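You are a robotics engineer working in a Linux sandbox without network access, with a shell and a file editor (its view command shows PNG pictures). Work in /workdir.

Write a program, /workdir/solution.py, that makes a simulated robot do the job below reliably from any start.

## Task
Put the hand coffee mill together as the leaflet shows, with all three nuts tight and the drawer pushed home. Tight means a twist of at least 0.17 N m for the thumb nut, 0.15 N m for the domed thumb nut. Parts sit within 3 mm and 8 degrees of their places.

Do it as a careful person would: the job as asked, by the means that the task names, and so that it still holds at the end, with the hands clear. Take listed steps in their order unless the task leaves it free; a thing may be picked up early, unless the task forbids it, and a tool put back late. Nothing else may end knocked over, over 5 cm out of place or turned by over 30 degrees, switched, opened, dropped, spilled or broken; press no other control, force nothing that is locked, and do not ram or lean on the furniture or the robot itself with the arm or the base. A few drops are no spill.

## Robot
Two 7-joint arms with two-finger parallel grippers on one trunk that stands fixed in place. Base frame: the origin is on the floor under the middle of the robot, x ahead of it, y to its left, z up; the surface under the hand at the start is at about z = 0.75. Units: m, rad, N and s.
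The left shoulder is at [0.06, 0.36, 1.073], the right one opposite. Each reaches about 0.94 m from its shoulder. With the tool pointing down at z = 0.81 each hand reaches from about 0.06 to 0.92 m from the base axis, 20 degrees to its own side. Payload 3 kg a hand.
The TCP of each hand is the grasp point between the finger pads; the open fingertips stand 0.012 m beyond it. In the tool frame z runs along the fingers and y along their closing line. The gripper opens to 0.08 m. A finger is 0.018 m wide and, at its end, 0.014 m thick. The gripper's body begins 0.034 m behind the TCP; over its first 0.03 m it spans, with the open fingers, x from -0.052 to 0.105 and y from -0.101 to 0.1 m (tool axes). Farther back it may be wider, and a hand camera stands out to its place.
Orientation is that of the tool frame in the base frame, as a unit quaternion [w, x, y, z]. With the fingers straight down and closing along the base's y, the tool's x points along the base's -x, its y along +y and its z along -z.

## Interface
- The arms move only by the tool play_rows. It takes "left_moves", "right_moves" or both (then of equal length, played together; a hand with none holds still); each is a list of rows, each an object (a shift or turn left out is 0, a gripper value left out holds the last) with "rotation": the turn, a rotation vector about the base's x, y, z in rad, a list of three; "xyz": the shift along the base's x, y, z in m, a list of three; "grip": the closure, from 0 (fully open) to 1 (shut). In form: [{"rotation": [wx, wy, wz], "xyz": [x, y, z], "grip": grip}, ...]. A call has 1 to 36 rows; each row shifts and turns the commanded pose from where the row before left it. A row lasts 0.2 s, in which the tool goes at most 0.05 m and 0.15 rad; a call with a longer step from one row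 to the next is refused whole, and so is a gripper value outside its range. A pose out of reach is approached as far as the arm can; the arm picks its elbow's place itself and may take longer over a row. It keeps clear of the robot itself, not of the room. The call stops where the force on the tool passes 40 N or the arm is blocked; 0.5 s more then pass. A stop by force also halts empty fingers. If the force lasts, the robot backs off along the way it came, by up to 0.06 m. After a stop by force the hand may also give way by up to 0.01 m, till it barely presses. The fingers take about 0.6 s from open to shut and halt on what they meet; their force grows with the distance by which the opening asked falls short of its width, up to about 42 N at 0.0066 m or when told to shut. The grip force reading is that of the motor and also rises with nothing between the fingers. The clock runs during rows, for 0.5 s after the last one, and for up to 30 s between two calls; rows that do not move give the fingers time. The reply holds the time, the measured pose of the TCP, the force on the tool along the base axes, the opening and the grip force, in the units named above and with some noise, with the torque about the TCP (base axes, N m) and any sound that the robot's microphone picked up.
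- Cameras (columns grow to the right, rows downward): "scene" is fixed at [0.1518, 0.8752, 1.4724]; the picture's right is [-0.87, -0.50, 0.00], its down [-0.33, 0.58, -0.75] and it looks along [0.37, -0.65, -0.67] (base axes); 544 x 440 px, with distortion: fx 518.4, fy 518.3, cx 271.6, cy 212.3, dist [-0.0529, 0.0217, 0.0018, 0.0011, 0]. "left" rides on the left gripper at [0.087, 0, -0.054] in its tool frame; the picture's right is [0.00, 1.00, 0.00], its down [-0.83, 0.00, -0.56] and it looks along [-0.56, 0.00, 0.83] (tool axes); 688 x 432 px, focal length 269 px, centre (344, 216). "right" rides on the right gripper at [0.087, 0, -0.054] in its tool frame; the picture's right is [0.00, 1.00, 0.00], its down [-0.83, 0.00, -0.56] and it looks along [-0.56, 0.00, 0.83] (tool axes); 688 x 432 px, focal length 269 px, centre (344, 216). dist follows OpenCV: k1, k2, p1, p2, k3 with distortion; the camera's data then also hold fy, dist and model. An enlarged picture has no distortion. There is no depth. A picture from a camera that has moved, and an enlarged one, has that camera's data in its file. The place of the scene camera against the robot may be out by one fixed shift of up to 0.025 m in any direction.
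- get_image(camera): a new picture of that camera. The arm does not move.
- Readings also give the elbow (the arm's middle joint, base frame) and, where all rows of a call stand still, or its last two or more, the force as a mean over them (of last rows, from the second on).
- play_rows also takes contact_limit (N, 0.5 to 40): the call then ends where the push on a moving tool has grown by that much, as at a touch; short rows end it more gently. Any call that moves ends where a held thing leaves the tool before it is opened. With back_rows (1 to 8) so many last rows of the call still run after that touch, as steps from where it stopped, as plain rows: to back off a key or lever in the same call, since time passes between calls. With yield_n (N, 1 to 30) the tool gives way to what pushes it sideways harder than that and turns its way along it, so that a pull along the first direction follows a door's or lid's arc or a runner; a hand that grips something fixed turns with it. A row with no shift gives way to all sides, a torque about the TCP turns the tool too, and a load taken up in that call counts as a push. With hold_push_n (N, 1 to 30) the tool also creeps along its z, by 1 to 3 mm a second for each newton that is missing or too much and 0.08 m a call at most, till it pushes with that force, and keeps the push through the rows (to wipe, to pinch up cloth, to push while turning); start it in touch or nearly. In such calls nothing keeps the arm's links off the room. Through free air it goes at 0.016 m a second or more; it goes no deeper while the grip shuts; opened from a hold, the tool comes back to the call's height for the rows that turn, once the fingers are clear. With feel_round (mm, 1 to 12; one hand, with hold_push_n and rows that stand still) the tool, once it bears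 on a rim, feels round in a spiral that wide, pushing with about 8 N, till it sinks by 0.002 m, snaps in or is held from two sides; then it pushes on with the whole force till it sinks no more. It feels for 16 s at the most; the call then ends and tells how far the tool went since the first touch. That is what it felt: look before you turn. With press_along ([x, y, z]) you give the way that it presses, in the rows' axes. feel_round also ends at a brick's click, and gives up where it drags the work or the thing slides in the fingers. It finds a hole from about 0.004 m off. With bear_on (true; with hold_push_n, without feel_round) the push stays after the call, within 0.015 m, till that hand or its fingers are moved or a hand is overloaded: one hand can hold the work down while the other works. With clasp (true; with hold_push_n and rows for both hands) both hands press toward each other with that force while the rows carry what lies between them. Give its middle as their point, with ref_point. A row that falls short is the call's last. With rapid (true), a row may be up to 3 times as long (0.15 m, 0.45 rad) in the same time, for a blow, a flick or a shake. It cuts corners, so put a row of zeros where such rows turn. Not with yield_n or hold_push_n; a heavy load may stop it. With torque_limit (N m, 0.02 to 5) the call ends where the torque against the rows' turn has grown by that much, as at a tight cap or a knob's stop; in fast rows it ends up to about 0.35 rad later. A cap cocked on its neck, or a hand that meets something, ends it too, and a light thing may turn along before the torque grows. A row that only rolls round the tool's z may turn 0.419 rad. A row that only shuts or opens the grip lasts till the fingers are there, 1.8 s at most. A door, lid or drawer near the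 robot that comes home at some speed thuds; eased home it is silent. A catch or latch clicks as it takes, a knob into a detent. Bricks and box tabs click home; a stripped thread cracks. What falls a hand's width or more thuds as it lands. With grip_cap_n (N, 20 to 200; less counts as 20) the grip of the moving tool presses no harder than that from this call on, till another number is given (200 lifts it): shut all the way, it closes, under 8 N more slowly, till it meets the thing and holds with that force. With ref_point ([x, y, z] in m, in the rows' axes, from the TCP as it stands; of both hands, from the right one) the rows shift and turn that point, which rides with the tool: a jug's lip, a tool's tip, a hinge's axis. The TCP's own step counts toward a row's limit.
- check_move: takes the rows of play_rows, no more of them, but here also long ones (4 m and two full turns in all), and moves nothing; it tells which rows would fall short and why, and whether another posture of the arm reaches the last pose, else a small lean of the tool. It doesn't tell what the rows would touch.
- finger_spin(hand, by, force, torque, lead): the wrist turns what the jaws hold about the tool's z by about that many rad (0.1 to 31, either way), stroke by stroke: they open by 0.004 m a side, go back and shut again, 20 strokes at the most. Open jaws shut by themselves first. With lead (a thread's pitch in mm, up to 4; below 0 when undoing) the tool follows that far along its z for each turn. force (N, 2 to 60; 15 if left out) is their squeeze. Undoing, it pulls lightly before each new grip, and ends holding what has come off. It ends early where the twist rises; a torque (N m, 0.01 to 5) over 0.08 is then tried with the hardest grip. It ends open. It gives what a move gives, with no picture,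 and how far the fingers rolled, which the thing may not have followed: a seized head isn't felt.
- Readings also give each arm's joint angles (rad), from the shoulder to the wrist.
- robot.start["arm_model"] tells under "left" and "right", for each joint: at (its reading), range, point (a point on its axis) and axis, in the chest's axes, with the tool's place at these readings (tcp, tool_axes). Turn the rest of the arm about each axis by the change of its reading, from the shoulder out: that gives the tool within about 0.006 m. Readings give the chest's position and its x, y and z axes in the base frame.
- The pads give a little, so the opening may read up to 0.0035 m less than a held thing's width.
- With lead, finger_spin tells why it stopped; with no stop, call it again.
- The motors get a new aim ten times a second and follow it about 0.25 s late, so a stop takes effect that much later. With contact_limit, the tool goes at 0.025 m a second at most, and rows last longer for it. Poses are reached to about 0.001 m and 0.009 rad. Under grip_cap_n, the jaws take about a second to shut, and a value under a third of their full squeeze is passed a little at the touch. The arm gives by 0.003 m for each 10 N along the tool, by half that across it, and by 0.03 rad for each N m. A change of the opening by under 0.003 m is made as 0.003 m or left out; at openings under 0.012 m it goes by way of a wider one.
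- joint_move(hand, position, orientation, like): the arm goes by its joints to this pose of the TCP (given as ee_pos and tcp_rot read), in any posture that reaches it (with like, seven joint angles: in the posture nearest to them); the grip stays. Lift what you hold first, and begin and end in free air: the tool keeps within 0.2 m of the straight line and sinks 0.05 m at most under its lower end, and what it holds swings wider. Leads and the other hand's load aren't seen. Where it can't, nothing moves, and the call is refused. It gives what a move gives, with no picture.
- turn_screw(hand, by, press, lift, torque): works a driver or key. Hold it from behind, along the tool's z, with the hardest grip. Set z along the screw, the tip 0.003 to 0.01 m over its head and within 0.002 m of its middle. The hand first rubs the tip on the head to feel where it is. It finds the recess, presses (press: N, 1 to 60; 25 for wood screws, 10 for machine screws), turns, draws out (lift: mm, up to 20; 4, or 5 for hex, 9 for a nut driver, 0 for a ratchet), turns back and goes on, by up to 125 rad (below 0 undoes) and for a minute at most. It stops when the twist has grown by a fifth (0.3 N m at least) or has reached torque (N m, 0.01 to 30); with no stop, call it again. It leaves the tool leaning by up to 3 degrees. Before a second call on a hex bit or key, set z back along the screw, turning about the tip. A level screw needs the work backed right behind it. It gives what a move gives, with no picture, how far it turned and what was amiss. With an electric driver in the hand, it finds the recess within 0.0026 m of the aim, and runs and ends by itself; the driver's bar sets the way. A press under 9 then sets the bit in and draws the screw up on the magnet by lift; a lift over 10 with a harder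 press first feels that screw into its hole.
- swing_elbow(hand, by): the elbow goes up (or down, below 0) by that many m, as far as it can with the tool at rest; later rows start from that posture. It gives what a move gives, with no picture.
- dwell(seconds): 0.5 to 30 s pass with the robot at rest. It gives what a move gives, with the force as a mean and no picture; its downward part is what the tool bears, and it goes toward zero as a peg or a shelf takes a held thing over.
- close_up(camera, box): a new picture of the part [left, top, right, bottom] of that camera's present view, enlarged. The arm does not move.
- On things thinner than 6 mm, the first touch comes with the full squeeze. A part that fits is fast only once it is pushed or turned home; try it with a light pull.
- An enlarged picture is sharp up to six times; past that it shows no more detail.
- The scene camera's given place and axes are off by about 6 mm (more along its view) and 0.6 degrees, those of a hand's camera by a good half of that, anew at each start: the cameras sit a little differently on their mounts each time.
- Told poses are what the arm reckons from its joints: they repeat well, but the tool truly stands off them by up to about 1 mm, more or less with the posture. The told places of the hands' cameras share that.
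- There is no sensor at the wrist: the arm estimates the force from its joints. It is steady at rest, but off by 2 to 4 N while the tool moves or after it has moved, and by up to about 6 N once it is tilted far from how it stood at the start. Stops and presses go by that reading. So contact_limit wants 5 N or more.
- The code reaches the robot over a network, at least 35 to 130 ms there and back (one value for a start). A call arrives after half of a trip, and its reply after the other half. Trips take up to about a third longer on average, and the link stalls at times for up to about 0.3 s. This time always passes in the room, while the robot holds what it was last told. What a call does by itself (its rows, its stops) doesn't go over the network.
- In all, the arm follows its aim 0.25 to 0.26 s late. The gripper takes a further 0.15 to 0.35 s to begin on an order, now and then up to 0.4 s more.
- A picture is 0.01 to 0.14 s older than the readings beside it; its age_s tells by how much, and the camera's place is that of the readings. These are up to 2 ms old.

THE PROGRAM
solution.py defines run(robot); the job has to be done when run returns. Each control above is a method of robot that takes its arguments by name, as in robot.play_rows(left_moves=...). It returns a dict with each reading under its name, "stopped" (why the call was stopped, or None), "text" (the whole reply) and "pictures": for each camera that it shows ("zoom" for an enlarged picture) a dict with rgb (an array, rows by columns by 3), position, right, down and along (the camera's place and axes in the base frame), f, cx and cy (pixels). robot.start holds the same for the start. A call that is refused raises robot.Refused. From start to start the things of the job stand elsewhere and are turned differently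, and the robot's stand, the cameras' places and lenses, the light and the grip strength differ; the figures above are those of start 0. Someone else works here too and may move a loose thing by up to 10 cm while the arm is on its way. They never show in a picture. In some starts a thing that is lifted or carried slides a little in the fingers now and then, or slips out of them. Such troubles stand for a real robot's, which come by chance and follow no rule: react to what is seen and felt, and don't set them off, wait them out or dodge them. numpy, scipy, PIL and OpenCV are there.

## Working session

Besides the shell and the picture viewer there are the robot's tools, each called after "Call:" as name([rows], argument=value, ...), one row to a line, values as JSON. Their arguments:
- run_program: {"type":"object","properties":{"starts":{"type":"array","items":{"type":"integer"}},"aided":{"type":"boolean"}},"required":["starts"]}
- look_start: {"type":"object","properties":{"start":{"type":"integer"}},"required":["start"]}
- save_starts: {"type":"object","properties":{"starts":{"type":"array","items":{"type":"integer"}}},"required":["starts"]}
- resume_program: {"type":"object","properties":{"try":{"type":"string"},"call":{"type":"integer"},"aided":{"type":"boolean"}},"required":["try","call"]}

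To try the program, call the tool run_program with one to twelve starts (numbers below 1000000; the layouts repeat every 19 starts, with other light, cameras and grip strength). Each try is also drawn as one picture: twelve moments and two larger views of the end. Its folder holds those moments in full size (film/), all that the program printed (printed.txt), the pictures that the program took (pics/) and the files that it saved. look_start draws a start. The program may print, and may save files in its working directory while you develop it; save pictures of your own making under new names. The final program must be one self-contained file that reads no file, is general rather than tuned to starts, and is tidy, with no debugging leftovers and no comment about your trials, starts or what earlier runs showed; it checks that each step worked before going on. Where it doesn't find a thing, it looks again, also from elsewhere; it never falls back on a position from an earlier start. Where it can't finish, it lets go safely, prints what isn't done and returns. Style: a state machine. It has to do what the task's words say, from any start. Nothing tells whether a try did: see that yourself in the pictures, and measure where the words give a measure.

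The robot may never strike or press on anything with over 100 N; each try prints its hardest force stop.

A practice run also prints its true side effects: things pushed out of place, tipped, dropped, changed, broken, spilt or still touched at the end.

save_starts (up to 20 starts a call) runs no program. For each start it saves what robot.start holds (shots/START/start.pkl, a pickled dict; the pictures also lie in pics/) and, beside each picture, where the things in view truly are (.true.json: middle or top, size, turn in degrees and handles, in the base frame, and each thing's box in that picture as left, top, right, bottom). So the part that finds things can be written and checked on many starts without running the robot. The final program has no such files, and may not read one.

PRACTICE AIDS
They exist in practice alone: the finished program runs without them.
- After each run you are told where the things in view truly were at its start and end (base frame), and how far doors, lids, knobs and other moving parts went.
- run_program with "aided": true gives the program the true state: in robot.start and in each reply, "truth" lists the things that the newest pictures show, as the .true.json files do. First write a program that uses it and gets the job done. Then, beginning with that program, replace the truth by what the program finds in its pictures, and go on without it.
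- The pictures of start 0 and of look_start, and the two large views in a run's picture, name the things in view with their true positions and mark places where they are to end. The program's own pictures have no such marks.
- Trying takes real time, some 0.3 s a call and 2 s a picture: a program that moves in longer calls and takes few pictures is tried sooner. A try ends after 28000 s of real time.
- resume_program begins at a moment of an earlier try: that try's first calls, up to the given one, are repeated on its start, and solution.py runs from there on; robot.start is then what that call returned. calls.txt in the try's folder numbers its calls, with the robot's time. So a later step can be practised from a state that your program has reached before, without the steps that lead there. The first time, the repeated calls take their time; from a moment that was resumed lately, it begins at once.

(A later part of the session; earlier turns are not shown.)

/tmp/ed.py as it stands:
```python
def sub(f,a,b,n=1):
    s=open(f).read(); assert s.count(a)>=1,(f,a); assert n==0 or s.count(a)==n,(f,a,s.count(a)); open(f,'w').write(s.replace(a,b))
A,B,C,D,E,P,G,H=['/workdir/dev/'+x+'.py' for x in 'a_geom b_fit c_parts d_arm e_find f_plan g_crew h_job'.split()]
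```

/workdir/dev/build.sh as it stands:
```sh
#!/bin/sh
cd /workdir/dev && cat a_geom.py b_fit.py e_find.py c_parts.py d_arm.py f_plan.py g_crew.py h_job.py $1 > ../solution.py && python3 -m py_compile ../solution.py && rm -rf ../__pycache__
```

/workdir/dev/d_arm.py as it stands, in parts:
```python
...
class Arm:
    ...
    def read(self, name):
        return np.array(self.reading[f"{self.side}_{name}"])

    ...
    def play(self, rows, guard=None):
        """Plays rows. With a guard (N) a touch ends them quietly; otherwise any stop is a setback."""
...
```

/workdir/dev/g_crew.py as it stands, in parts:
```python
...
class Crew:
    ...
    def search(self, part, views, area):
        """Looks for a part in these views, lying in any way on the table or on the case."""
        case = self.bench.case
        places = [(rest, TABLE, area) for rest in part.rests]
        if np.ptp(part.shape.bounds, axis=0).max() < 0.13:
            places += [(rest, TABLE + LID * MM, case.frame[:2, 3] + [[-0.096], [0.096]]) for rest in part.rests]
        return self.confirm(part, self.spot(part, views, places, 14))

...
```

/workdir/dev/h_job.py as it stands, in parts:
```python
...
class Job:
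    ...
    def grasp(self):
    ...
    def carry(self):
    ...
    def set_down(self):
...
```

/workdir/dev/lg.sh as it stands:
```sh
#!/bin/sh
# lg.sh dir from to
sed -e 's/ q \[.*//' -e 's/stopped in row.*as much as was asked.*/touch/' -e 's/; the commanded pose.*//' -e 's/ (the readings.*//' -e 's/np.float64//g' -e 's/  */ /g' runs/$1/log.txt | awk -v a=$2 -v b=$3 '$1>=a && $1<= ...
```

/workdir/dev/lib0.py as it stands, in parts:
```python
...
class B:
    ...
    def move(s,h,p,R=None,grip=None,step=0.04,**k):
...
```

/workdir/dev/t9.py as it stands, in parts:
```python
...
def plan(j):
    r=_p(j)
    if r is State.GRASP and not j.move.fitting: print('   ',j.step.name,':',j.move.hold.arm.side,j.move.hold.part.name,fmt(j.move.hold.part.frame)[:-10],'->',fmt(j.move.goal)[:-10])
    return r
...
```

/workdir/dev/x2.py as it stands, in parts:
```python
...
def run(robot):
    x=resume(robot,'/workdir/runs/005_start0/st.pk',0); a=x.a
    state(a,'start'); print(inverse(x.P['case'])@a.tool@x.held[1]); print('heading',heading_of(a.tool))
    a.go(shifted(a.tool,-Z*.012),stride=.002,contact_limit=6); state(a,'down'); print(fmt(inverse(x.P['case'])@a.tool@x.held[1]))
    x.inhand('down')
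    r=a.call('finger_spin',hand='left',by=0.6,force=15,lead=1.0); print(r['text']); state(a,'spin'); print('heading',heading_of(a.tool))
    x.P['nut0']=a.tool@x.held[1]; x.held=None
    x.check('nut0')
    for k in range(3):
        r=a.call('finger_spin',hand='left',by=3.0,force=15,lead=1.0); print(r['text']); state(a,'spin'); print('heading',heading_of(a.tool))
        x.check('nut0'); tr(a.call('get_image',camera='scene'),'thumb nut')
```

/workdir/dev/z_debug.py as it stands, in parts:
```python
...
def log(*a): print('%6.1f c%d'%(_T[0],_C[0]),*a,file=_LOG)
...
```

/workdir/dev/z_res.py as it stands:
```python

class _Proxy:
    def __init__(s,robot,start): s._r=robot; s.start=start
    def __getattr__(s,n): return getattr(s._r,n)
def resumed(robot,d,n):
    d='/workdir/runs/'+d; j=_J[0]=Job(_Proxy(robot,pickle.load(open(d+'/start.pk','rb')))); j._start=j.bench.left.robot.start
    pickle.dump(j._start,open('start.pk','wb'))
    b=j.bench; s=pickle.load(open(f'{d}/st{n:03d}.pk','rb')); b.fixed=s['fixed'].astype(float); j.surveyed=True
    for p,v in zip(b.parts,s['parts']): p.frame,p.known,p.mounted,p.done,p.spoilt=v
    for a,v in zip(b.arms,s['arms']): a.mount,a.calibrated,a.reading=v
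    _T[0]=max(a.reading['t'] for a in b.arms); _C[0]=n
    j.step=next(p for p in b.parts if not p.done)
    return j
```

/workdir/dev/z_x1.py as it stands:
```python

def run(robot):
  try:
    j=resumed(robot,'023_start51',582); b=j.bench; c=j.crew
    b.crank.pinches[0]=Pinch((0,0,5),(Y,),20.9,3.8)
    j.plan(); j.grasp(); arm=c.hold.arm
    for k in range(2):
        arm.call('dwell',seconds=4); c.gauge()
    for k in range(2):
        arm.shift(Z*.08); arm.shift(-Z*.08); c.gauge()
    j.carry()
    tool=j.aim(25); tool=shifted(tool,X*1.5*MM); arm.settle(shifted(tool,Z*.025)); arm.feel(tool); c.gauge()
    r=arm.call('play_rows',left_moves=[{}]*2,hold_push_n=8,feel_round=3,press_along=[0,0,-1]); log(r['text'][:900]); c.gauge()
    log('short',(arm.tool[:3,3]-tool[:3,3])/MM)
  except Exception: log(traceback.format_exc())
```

Call:
resume_program(try="023_start51", call=582)

```text
start 51: the program ran to its end; ended at 765 s after 1 calls; force stops 0; side effects: none; picture: runs/026_start51/film.png
truly, at the start (base frame, m): mill case middle [0.662, 0.209, 0.802], turned -88.0 degrees; burr spindle middle [0.678, 0.533, 0.808], turned 12.0 degrees; ring burr middle [0.489, 0.223, 0.765], turned 159.0 degrees; hopper middle [0.594, 0.47, 0.777], turned 91.0 degrees; thrust collar middle [0.538, 0.296, 0.754], turned 52.0 degrees; crank middle [0.731, 0.03, 0.769], turned 79.0 degrees; grounds drawer middle [0.518, 0.02, 0.771], turned -78.0 degrees; thumb nut middle [0.544, 0.112, 0.759], turned 34.0 degrees; thumb nut middle [0.541, 0.349, 0.759], turned -90.0 degrees; domed thumb nut middle [0.822, -0.082, 0.76], turned 71.0 degrees; vanilla syrup middle [0.628, -0.165, 0.816], turned -84.0 degrees; mint syrup middle [0.558, -0.24, 0.816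], turned -87.0 degrees; cherry syrup middle [0.718, -0.245, 0.816], turned -98.0 degrees
truly, at the end (base frame, m): mill case middle [0.666, 0.204, 0.802], turned -77.0 degrees; burr spindle middle [0.666, 0.203, 0.862], turned -20.0 degrees; ring burr middle [0.666, 0.203, 0.832], turned -77.0 degrees; hopper middle [0.666, 0.203, 0.864], turned 148.0 degrees; thrust collar middle [0.666, 0.203, 0.895], turned -31.0 degrees; crank middle [0.731, 0.03, 0.769], turned 79.0 degrees; grounds drawer middle [0.518, 0.02, 0.771], turned -78.0 degrees; thumb nut middle [0.736, 0.161, 0.85], turned -40.0 degrees; thumb nut middle [0.596, 0.247, 0.85], turned -105.0 degrees; domed thumb nut middle [0.822, -0.082, 0.76], turned 71.0 degrees; vanilla syrup middle [0.628, -0.165, 0.816], turned -84.0 degrees; mint syrup middle [0.558, -0.24, 0.816], turned -87.0 degrees
```

```bash
cd /workdir; cat runs/026_start51/printed.txt | tail; cat runs/026_start51/log.txt | tail; tail -3 runs/026_start51/calls.txt; sed -n 578,586p runs/023_start51/calls.txt; ls runs/026_start51
```

```text
  File "solution.py", line 2269, in new
    try: r=old(self)
           ~~~^^^^^^
  File "solution.py", line 1939, in grasp
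    crew.travel(arm, shifted(part.frame @ hold.grip, Z * HOVER), min(hold.width + TO_TAKE, SPAN))
    ~~~~~~~~~~~^^^^^^^^^^^^^^^^^^^^^^^^^^^^^^^^^^^^^^^^^^^^^^^^^^^^^^^^^^^^^^^^^^^^^^^^^^^^^^^^^^
  File "solution.py", line 1570, in travel
    raise NoWay(f"the {arm.side} arm fell short")
<run_path>.NoWay: the left arm fell short

581 759.0 s play_rows
582 759.0 s close_up
583 765.4 s play_rows
578 758.1 s play_rows
579 759.6 s play_rows
580 761.0 s play_rows
581 762.2 s play_rows
582 762.2 s close_up
583 767.9 s play_rows
584 767.9 s close_up
585 768.9 s play_rows
586 770.3 s play_rows
calls.txt
film
film.png
log.txt
pics
printed.txt
solution.py
st582.pk
start.pk
```

```bash
cd /workdir; head -12 runs/026_start51/log.txt | cut -c1-250; diff <(head -582 runs/026_start51/calls.txt) <(head -582 runs/023_start51/calls.txt) | head -8; sed -n 556,575p runs/026_start51/calls.txt | tr '\n' ';'; echo; sed -n 556,575p runs/023_start51/calls.txt | tr '\n' ';'; ls runs/023_start51/st*.pk | tr '\n' ' '
```

```text
 762.2 c582 PLAN crank
 762.2 c582   move left crank at [411.2 177.1 749.1] y79.0 t0.0 h1.4>-1.9 lean -0.00>0.00 fit cpu 0.3
 762.2 c582 GRASP crank
 765.4 c583   SETBACK the left arm fell short
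 765.4 c583 Traceback (most recent call last):
  File "solution.py", line 2305, in run
    j.plan(); j.grasp(); arm=c.hold.arm
              ~~~~~~~^^
  File "solution.py", line 2269, in new
    try: r=old(self)
           ~~~^^^^^^
  File "solution.py", line 1939, in grasp
452,458c452,458
< 452 649.1 s play_rows
< 453 650.2 s play_rows
< 454 651.4 s play_rows
< 455 651.4 s close_up
< 456 654.2 s play_rows
< 457 654.2 s close_up
< 458 655.2 s play_rows
556 731.4 s play_rows;557 732.2 s play_rows;558 734.2 s play_rows;559 735.3 s play_rows;560 736.3 s play_rows;561 737.0 s play_rows;562 737.1 s close_up;563 737.2 s close_up;564 741.7 s play_rows;565 741.7 s close_up;566 742.7 s play_rows;567 744.8 s play_rows;568 745.6 s play_rows;569 746.3 s play_rows;570 747.1 s play_rows;571 748.2 s play_rows;572 749.2 s play_rows;573 749.2 s close_up;574 753.4 s play_rows;575 753.4 s close_up;
556 735.2 s play_rows;557 735.9 s play_rows;558 737.9 s play_rows;559 739.0 s play_rows;560 740.0 s play_rows;561 740.7 s play_rows;562 740.8 s close_up;563 740.9 s close_up;564 744.8 s play_rows;565 744.8 s close_up;566 745.8 s play_rows;567 747.2 s play_rows;568 747.9 s play_rows;569 748.6 s play_rows;570 749.4 s play_rows;571 750.5 s play_rows;572 751.5 s play_rows;573 751.5 s close_up;574 755.7 s play_rows;575 755.8 s close_up;runs/023_start51/st046.pk runs/023_start51/st065.pk runs/023_start51/st084.pk runs/023_start51/st112.pk runs/023_start51/st141.pk runs/023_start51/st185.pk runs/023_start51/st207.pk runs/023_start51/st284.pk runs/023_start51/st306.pk runs/023_start51/st370.pk runs/023_start51/st455.pk runs/023_start51/st540.pk runs/023_start51/st563.pk runs/023_start51/st582.pk runs/023_start51/st628.pk runs/023_start51/st658.pk runs/023_start51/st700.pk runs/023_start51/st724.pk runs/023_start51/st748.pk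 runs/023_start51/st771.pk runs/023_start51/start.pk 
```

View /workdir/runs/026_start51/film.png

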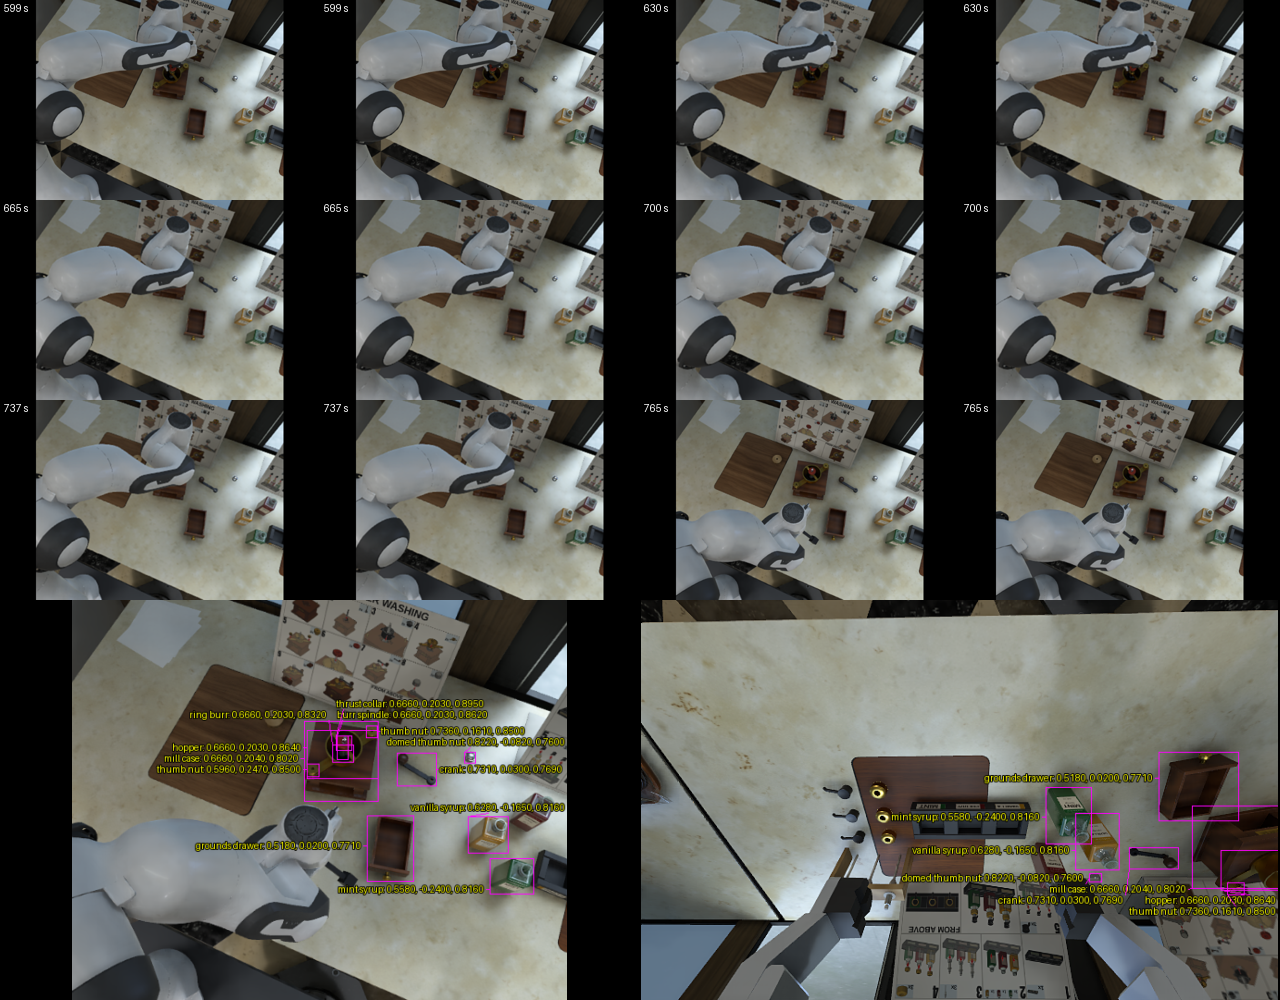

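```bash
cd /workdir; python3 - <<'EOF'
exec(open('/tmp/ed.py').read())
sub('dev/z_res.py',"    _T[0]=max","    for a in b.arms: a.play([{}])\n    _T[0]=max")
sub('dev/z_x1.py',"582","563")
sub('dev/z_x1.py',"    j.plan(); j.grasp(); arm=c.hold.arm\n","""    for k in range(3):
        j.plan(); j.grasp(); arm=c.hold.arm
        if j.move.fitting: break
        j.carry(); j.set_down()
""")
EOF
sh dev/build.sh "z_debug.py z_res.py z_x1.py"
```

```text
(no output)
```

Call:
resume_program(try="023_start51", call=582)

```text
start 51: the program ran to its end; ended at 802 s after 33 calls; force stops 0; side effects: mill crank is still touched; picture: runs/027_start51/film.png
truly, at the start (base frame, m): mill case middle [0.662, 0.209, 0.802], turned -88.0 degrees; burr spindle middle [0.678, 0.533, 0.808], turned 12.0 degrees; ring burr middle [0.489, 0.223, 0.765], turned 159.0 degrees; hopper middle [0.594, 0.47, 0.777], turned 91.0 degrees; thrust collar middle [0.538, 0.296, 0.754], turned 52.0 degrees; crank middle [0.731, 0.03, 0.769], turned 79.0 degrees; grounds drawer middle [0.518, 0.02, 0.771], turned -78.0 degrees; thumb nut middle [0.544, 0.112, 0.759], turned 34.0 degrees; thumb nut middle [0.541, 0.349, 0.759], turned -90.0 degrees; domed thumb nut middle [0.822, -0.082, 0.76], turned 71.0 degrees; vanilla syrup middle [0.628, -0.165, 0.816], turned -84.0 degrees; mint syrup middle [0.558, -0.24, 0.816], turned -87.0 degrees; cherry syrup middle [0.718, -0.245, 0.816], turned -98.0 degrees
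truly, at the end (base frame, m): mill case middle [0.666, 0.204, 0.802], turned -77.0 degrees; burr spindle middle [0.666, 0.203, 0.862], turned -18.0 degrees; ring burr middle [0.666, 0.203, 0.832], turned -77.0 degrees; hopper middle [0.666, 0.203, 0.864], turned 148.0 degrees; thrust collar middle [0.666, 0.203, 0.895], turned -32.0 degrees; crank middle [0.679, 0.244, 0.919], turned 72.0 degrees; grounds drawer middle [0.518, 0.02, 0.771], turned -78.0 degrees; thumb nut middle [0.736, 0.161, 0.85], turned -40.0 degrees; thumb nut middle [0.596, 0.247, 0.85], turned -105.0 degrees; domed thumb nut middle [0.822, -0.082, 0.76], turned 71.0 degrees; mill leaflet middle [0.917, 0.26, 0.883], turned -90.0 degrees; vanilla syrup middle [0.628, -0.165, 0.816], turned -84.0 degrees
```

```bash
cd /workdir; sh dev/lg.sh 027_start51 0 9999 400
```

```text
 760.5 c563 PLAN crank
 760.5 c563 move left crank at [722.4 -14.4 748.5] y79.6 t0.1 h1.4>1.2 lean 0.30>0.30 fit cpu 0.2
 760.5 c563 GRASP crank
 766.5 c565 fit d000 sight crank met 0.71 d [-0.6 0.7 1. ] [ 0. 0. -0.3] [721.8 -13.7 749.6] y79.3 t0.1
 768.9 c567 feel short 0.1 F [-0.9, -1.4, 1.7] side [-0.2 -0.5 0.1]
 772.3 c571 grip 19.8
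 773.3 c573 fit d001 sight crank met 0.71 d [-1.4 0.3 0.5] [-1.1 0.2 -0.5] [720.0 -13.5 769.8] y78.8 t1.2
 777.9 c575 fit d002 sight crank met 0.68 d [-0.1 -0.3 0.4] [ 0.5 0.1 -0.3] [720.2 -13.8 770.4] y78.5 t0.8
 782.5 c577 fit d003 sight crank met 0.68 d [ 0. 0.1 -0.1] [0.2 0.2 0. ] [720.2 -13.8 770.4] y78.5 t0.7
 785.3 c580 fit d004 sight crank met 0.72 d [-0. -0.1 -0.3] [-0.7 0.3 0.3] [721.0 -13.6 771.6] y78.8 t1.3
 788.1 c583 fit d005 sight crank met 0.71 d [0.2 0. 0.3] [-0.3 -0. 0. ] [720.7 -13.8 770.7] y78.9 t1.6
 788.1 c583 CARRY crank
 792.1 c585 fit d006 sight crank met 0.77 d [-0.2 -0.2 -0.3] [ 0.4 0. -0.3] rel [0.3 0.4 174.5] y147.8 t0.2
 792.1 c586 fit d007 sight_case case met 0.94 d [-0.6 -0. -0.4] [-0. 0. -0.] [664.8 202.9 748.7] y-76.7 t0.0
 792.1 c587 square d008 [(0.77), (0.76), (0.48), (0.76)] [1.2 -0.3 154.8] y-31.6 t0.0
 796.5 c591 feel short 0.6 F [-4.9, -3.3, 6.0] side [-0.4 -0.4 0.5]
 796.5 c592 fit d009 sight crank met 0.77 d [ 0.1 -0.2 0.2] [-1.7 0.5 -0.2] rel [2.0 0.6 150.7] y148.1 t1.9
 802.3 c593 call play_rows 5.8s stopped in row 2 (left hand): it sank and bears again, or is held from two sides
 802.3 c593 t: 802.3
 802.3 c594 fit d010 sight crank met 0.77 d [ 0.2 0.1 -0. ] [ 0.1 0.2 -0.1] rel [1.8 -1.4 151.7] y148.3 t1.7
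 802.3 c594 short [-2.84654101 -0.75588101 1.54944534]
```

```bash
cd /workdir; cat > /tmp/a.py <<'EOF'
import glob,re,numpy as np
for d in sorted(glob.glob('runs/02[023]_*')):
    cur=None; P={}
    for l in open(d+'/log.txt'):
        m=re.match(r' *\S+ c\d+ ([A-Z_]{4,}) (.*)',l)
        if m: cur=m[1]+' '+m[2].split()[0]
        m=re.search(r'sight_case case met (\S+) .*\[(\S+) (\S+) (\S+)\] y(\S+) t',l)
        if m and float(m[1])>.5: P[cur]=np.array([float(m[i]) for i in (2,3,5)])
    K=[k for k in ('CHECK spindle','CHECK hopper','TIGHTEN first','TIGHTEN second','CHECK crank','TIGHTEN domed','PUSH drawer') if k in P]
    if K: print(d[-2:],P[K[0]],*[k.split()[1][:3]+str((P[k]-P[K[0]]).round(0).astype(int)) for k in K[1:]])
EOF
python3 /tmp/a.py; cat dev/t9.py dev/mock.py
```

```text
39 [ 704.2  236.1 -173.6] hop[0 0 0] fir[ 34 -22  19]
40 [ 658.   205.8 -170.3] hop[1 0 0] fir[-29 -22 337] sec[-50  10 343]
41 [ 455.4  473.4 -144.3] hop[-1  1  0] fir[ -2 -17 -11]
42 [669.6 296.6 -10.2] hop[0 0 0] fir[-39  16  16]
43 [ 586.9  298.9 -178.1] hop[0 0 0] fir[ -9 -11 349] sec[-24  17 353]
44 [ 637.9  261.3 -170.6] hop[0 1 0] fir[ 8 -5  4] sec[ 40  18 338]
45 [664.6 305.1 -90.6] hop[0 0 0] fir[ 2 -1 -2] sec[ 1 -4  0] cra[ 1 -4  0]
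46 [ 623.3  249.5 -160.1] hop[0 0 0] fir[ 1 -4  2] sec[ 0 -4  3] cra[ 0 -3  3] dom[-1 -3  3] dra[ 0 -4  3]
48 [447.1 319.2  36.1] hop[1 0 0] fir[-1  2 -1] sec[4 0 2] cra[ 3 -1  2] dom[4 0 2] dra[3 0 2]
49 [500.1 200.5 -36.3] hop[0 0 0] fir[-3  1  1] sec[-4  0  1] cra[-5  0  1] dom[-5  0  1]
50 [645.9 264.7 -46.4] hop[0 0 0] fir[1 1 0] sec[-1  0 -1] cra[-1  0 -1] dom[-1  0 -1]
51 [661.6 207.  -73.4] hop[0 0 0] fir[ 6 -4 -4] sec[ 4 -4 -4] cra[ 4 -4 -3]
52 [661.4 362.  -30.2] hop[0 0 0] fir[-6  4  3] sec[-6  4  3]
53 [501.1  75.3 -19.6] hop[ 0 -1  0] fir[-6  4  3] sec[-4  2  4] cra[-4  3  4] dom[-6  2  4]
54 [636.8 307.7  -1.4] hop[-1  0  0] fir[-6 -1  1] sec[-5 -2  2] cra[-4 -2  1] dom[-6 -1  2]
56 [ 690.9  218.  -171.3] hop[-1  0  0] fir[ 0 -5  2] sec[-3 -3  4] cra[-3 -3  4]
64 [574.1 307.7 -60.4] hop[-1  0  0] fir[-1  4  2] sec[-4  5  1] cra[-4  5  0] dom[-4  5  0]
66 [ 695.3  196.4 -150.3] hop[0 0 0] fir[ 1 -3  2] sec[2 0 0] cra[3 1 0] dom[2 1 0]
__name__='x'; exec(open('/workdir/dev/mock.py').read())
SETBACKS_A_STEP=1
_r=Bench.route; L=[0]
def route(b,arm,goal,opening,cloud,hold):
    w=_r(b,arm,goal,opening,cloud,hold); anyp=L[0]; L[0]=w is None
    if w is None and anyp:
        start=arm.tool; short=wrap(heading_of(goal)-heading_of(start))
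        print('  no route',arm.side,fmt(start),'h%.2f'%heading_of(start),'->',fmt(goal),'h%.2f'%heading_of(goal),arm.joints.round(2),'solve',np.round(arm.solve(goal),2) if arm.solve(goal) is not None else None)
        for sw in (short,short-math.copysign(2*math.pi,short)):
            P=between(start,goal,sw,.03); q=arm.joints; out=None
            for i,t in enumerate(P):
                for _ in range(7): q,e=arm._approach(t,q)
                if e>.002 or arm.slack(q)<.06: out='fails at %d/%d e %.3f q %s'%(i,len(P),e,q.round(2)); break
            print('     swing %.2f'%sw,out or 'tracks; end %s droop %.2f forearm %.3f'%(q.round(2),arm.droop(q),arm.forearm_room(q,cloud)))
    return w
Bench.route=route
_p=Job.plan
def plan(j):
    r=_p(j)
    if r is State.GRASP and not j.move.fitting: print('   ',j.step.name,':',j.move.hold.arm.side,j.move.hold.part.name,fmt(j.move.hold.part.frame)[:-10],'->',fmt(j.move.goal)[:-10])
    return r
Job.plan=plan
for k in map(int,sys.argv[1:]):
    try: dry(k)
    except AssertionError as e: print('ASSERT',k,e)

exec(open('/workdir/dev/off.py').read())
import traceback
class Mock:
    class Refused(Exception): pass
    def __init__(s,k):
        s.start=pickle.load(open(f'/workdir/shots/{k}/start.pkl','rb')); s.r={k:v for k,v in s.start.items() if k!='pictures'}; s.t=0; s.n=0; s.block=0; s.pics=0; s.jm=0; s.se=0
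        s.A={n:Arm(s,n) for n in('left','right')}; s.q={n:a.joints for n,a in s.A.items()}; s.o={n:.08 for n in s.A}; s.watch=None
    def reply(s,**k):
        s.n+=1
        for n,a in s.A.items():
            T=a.links(s.q[n])[0]; x,y,z,w=Rotation.from_matrix(T[:3,:3]).as_quat()
            s.r.update({n+'_ee_pos':T[:3,3],n+'_tcp_rot':[w,x,y,z],n+'_joint angles':s.q[n],n+'_opening':s.o[n]})
        return dict(s.r,stopped=None,**k)
    def play_rows(s,left_moves=None,right_moves=None,contact_limit=None,**kw):
        n='left' if left_moves else 'right'; rows=left_moves or right_moves; a=s.A[n]; T=a.links(s.q[n])[0]; assert 0<len(rows)<=36
        for r in rows:
            d,w=np.array(r.get('xyz',[0,0,0.])),np.array(r.get('rotation',[0,0,0.]))
            if np.linalg.norm(d)>.05 or np.linalg.norm(w)>(.419 if np.linalg.norm(np.cross(w,T[:3,2]))<.02 else .15): raise s.Refused('row too long %s %s'%(d,w))
            T=nudged(T,np.r_[d,w]); s.t+=.2
            for _ in range(4): s.q[n]=np.clip(a._approach(T,s.q[n])[0],*a.limits.T)
            if 'grip' in r:
                o=.08*(1-r['grip']); s.t+=.6
                if o>s.block: s.block=0
                s.o[n]=max(o,s.block)
            if s.watch: s.watch(n,a.links(s.q[n])[0],s.q[n])
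        s.t+=.6; return s.reply()
    def joint_move(s,hand,position,orientation,like):
        s.jm+=1; s.t+=2; q0=s.q[hand]; s.q[hand]=np.array(like)
        for u in np.linspace(0,1,12):
            q=q0+(s.q[hand]-q0)*u
            if s.watch: s.watch(hand,s.A[hand].links(q)[0],q)
        return s.reply()
    def swing_elbow(s,hand,by):
        a=s.A[hand]; T=a.links(s.q[hand])[0]; s.se+=1; s.t+=1.2
        for _ in range(60):
            q=s.q[hand]; t,pv,ax=a.links(q); J=np.vstack([np.cross(ax,t[:3,3]-pv).T,.3*ax.T]); n=np.linalg.svd(J)[2][-1]
            c=[a._approach(T,a._approach(T,q+d*n)[0])[0] for d in(-.06,0,.06)]; c=[x for x in c if a.slack(x)>0] or [q]; s.q[hand]=min(c,key=a.droop)
        return s.reply()
def dry(k,verbose=False):
    B=bench(k); m=Mock(k); j=Job(m); b=j.bench; c=j.crew; near={}
    b.fixed=B.fixed
    for p,q in zip(b.parts,B.parts):
        p.frame,p.known=q.frame,q.known
        if not p.known: p.frame,p.known=pose((.36,.1+.06*b.parts.index(p),TABLE)),True
    def look(arm,points=None): m.pics+=1; return 1
    Arm.look=look; c.screened=lambda v:v
    def cal(arm,views,*a): arm.calibrated=True; assert len(views)>1; near['views '+arm.side]=len(views)
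    c.calibrate=cal; c.orient_case=lambda v:0
    def survey(): c.tour((0*X,-.07*X,.07*Y)); cal(b.left,c.circle_case(b.left))
    c.survey=survey
    c.sight=lambda arm,*a:bool(c.look(arm)); c.sight_case=lambda arm:c.look(arm); c.sight_square=lambda arm:c.look(arm)
    g=j.grasp
    def grasp():
        og=Arm.grip
        def gr(a,o):
            if o==0: m.block=j.move.hold.width
            og(a,o)
        Arm.grip=gr
        try: return g()
        finally: Arm.grip=og
    j.grasp=grasp
    def rd(nut,h,sw):
        a=b.left; t=j.over_nut(nut,h)[0]; a.go(t); q=a.joints; a.play(a.stroke_rows(sw,.025,SCREW_OPENING)); assert np.abs(a.joints-q).max()<.05,'stroke hits a limit'; nut.frame=shifted(nut.frame,-Z*nut.rest_of_way*MM); m.t+=nut.rest_of_way*6.28/sw*4.7
    j.run_down=rd
    def watch(n,T,q):
        a=m.A[n]; o='right' if n=='left' else 'left'; O=m.A[o]; oc=O.cloud(O.links(m.q[o])[0],m.q[o],m.o[o])
        own=j.move.hold.part if j.move else None
        for tag,cl in(('things',b.cloud(own,j.step)),('arm',oc)):
            d=min(room(T,m.o[n],cl,1) if tag=='things' else gap_to_boxes(carry(inverse(T),cl),HULL),a.forearm_room(q,cl))
            if d<(.001 if tag=='things' else .015): key=(tag,j.step.name,S[0],n); (verbose and print('NEAR',key,round(d*1000),fmt(T),round(a.forearm_room(q,cl)*1000))); near[key]=min(near.get(key,99),round(d*1000))
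    m.watch=watch; S=['']
    for st in State:
        if st is not State.END:
            def w(f=getattr(j,st.name.lower()),nm=st.name):
                S[0]=nm
                if verbose: print('%5.0f'%m.t,nm,j.step.name,m.q['left'].round(1))
                try: return f()
                except Setback as e:
                    print('   in',nm,[x.name for x in traceback.extract_tb(e.__traceback__)][1:],fmt(b.left.tool),m.q['left'].round(1)); raise
            setattr(j,st.name.lower(),w)
    t0=time.time(); j.run(); print('== %d: %.0f s, %d calls, %d pics, %d jm, %d se, cpu %.0f'%(k,m.t,m.n,m.pics,m.jm,m.se,time.time()-t0),near,flush=True); return j,m
if __name__=='__main__':
    SETBACKS_A_STEP=2
    for k in map(int,sys.argv[1:]): dry(k,len(sys.argv)==2)
```

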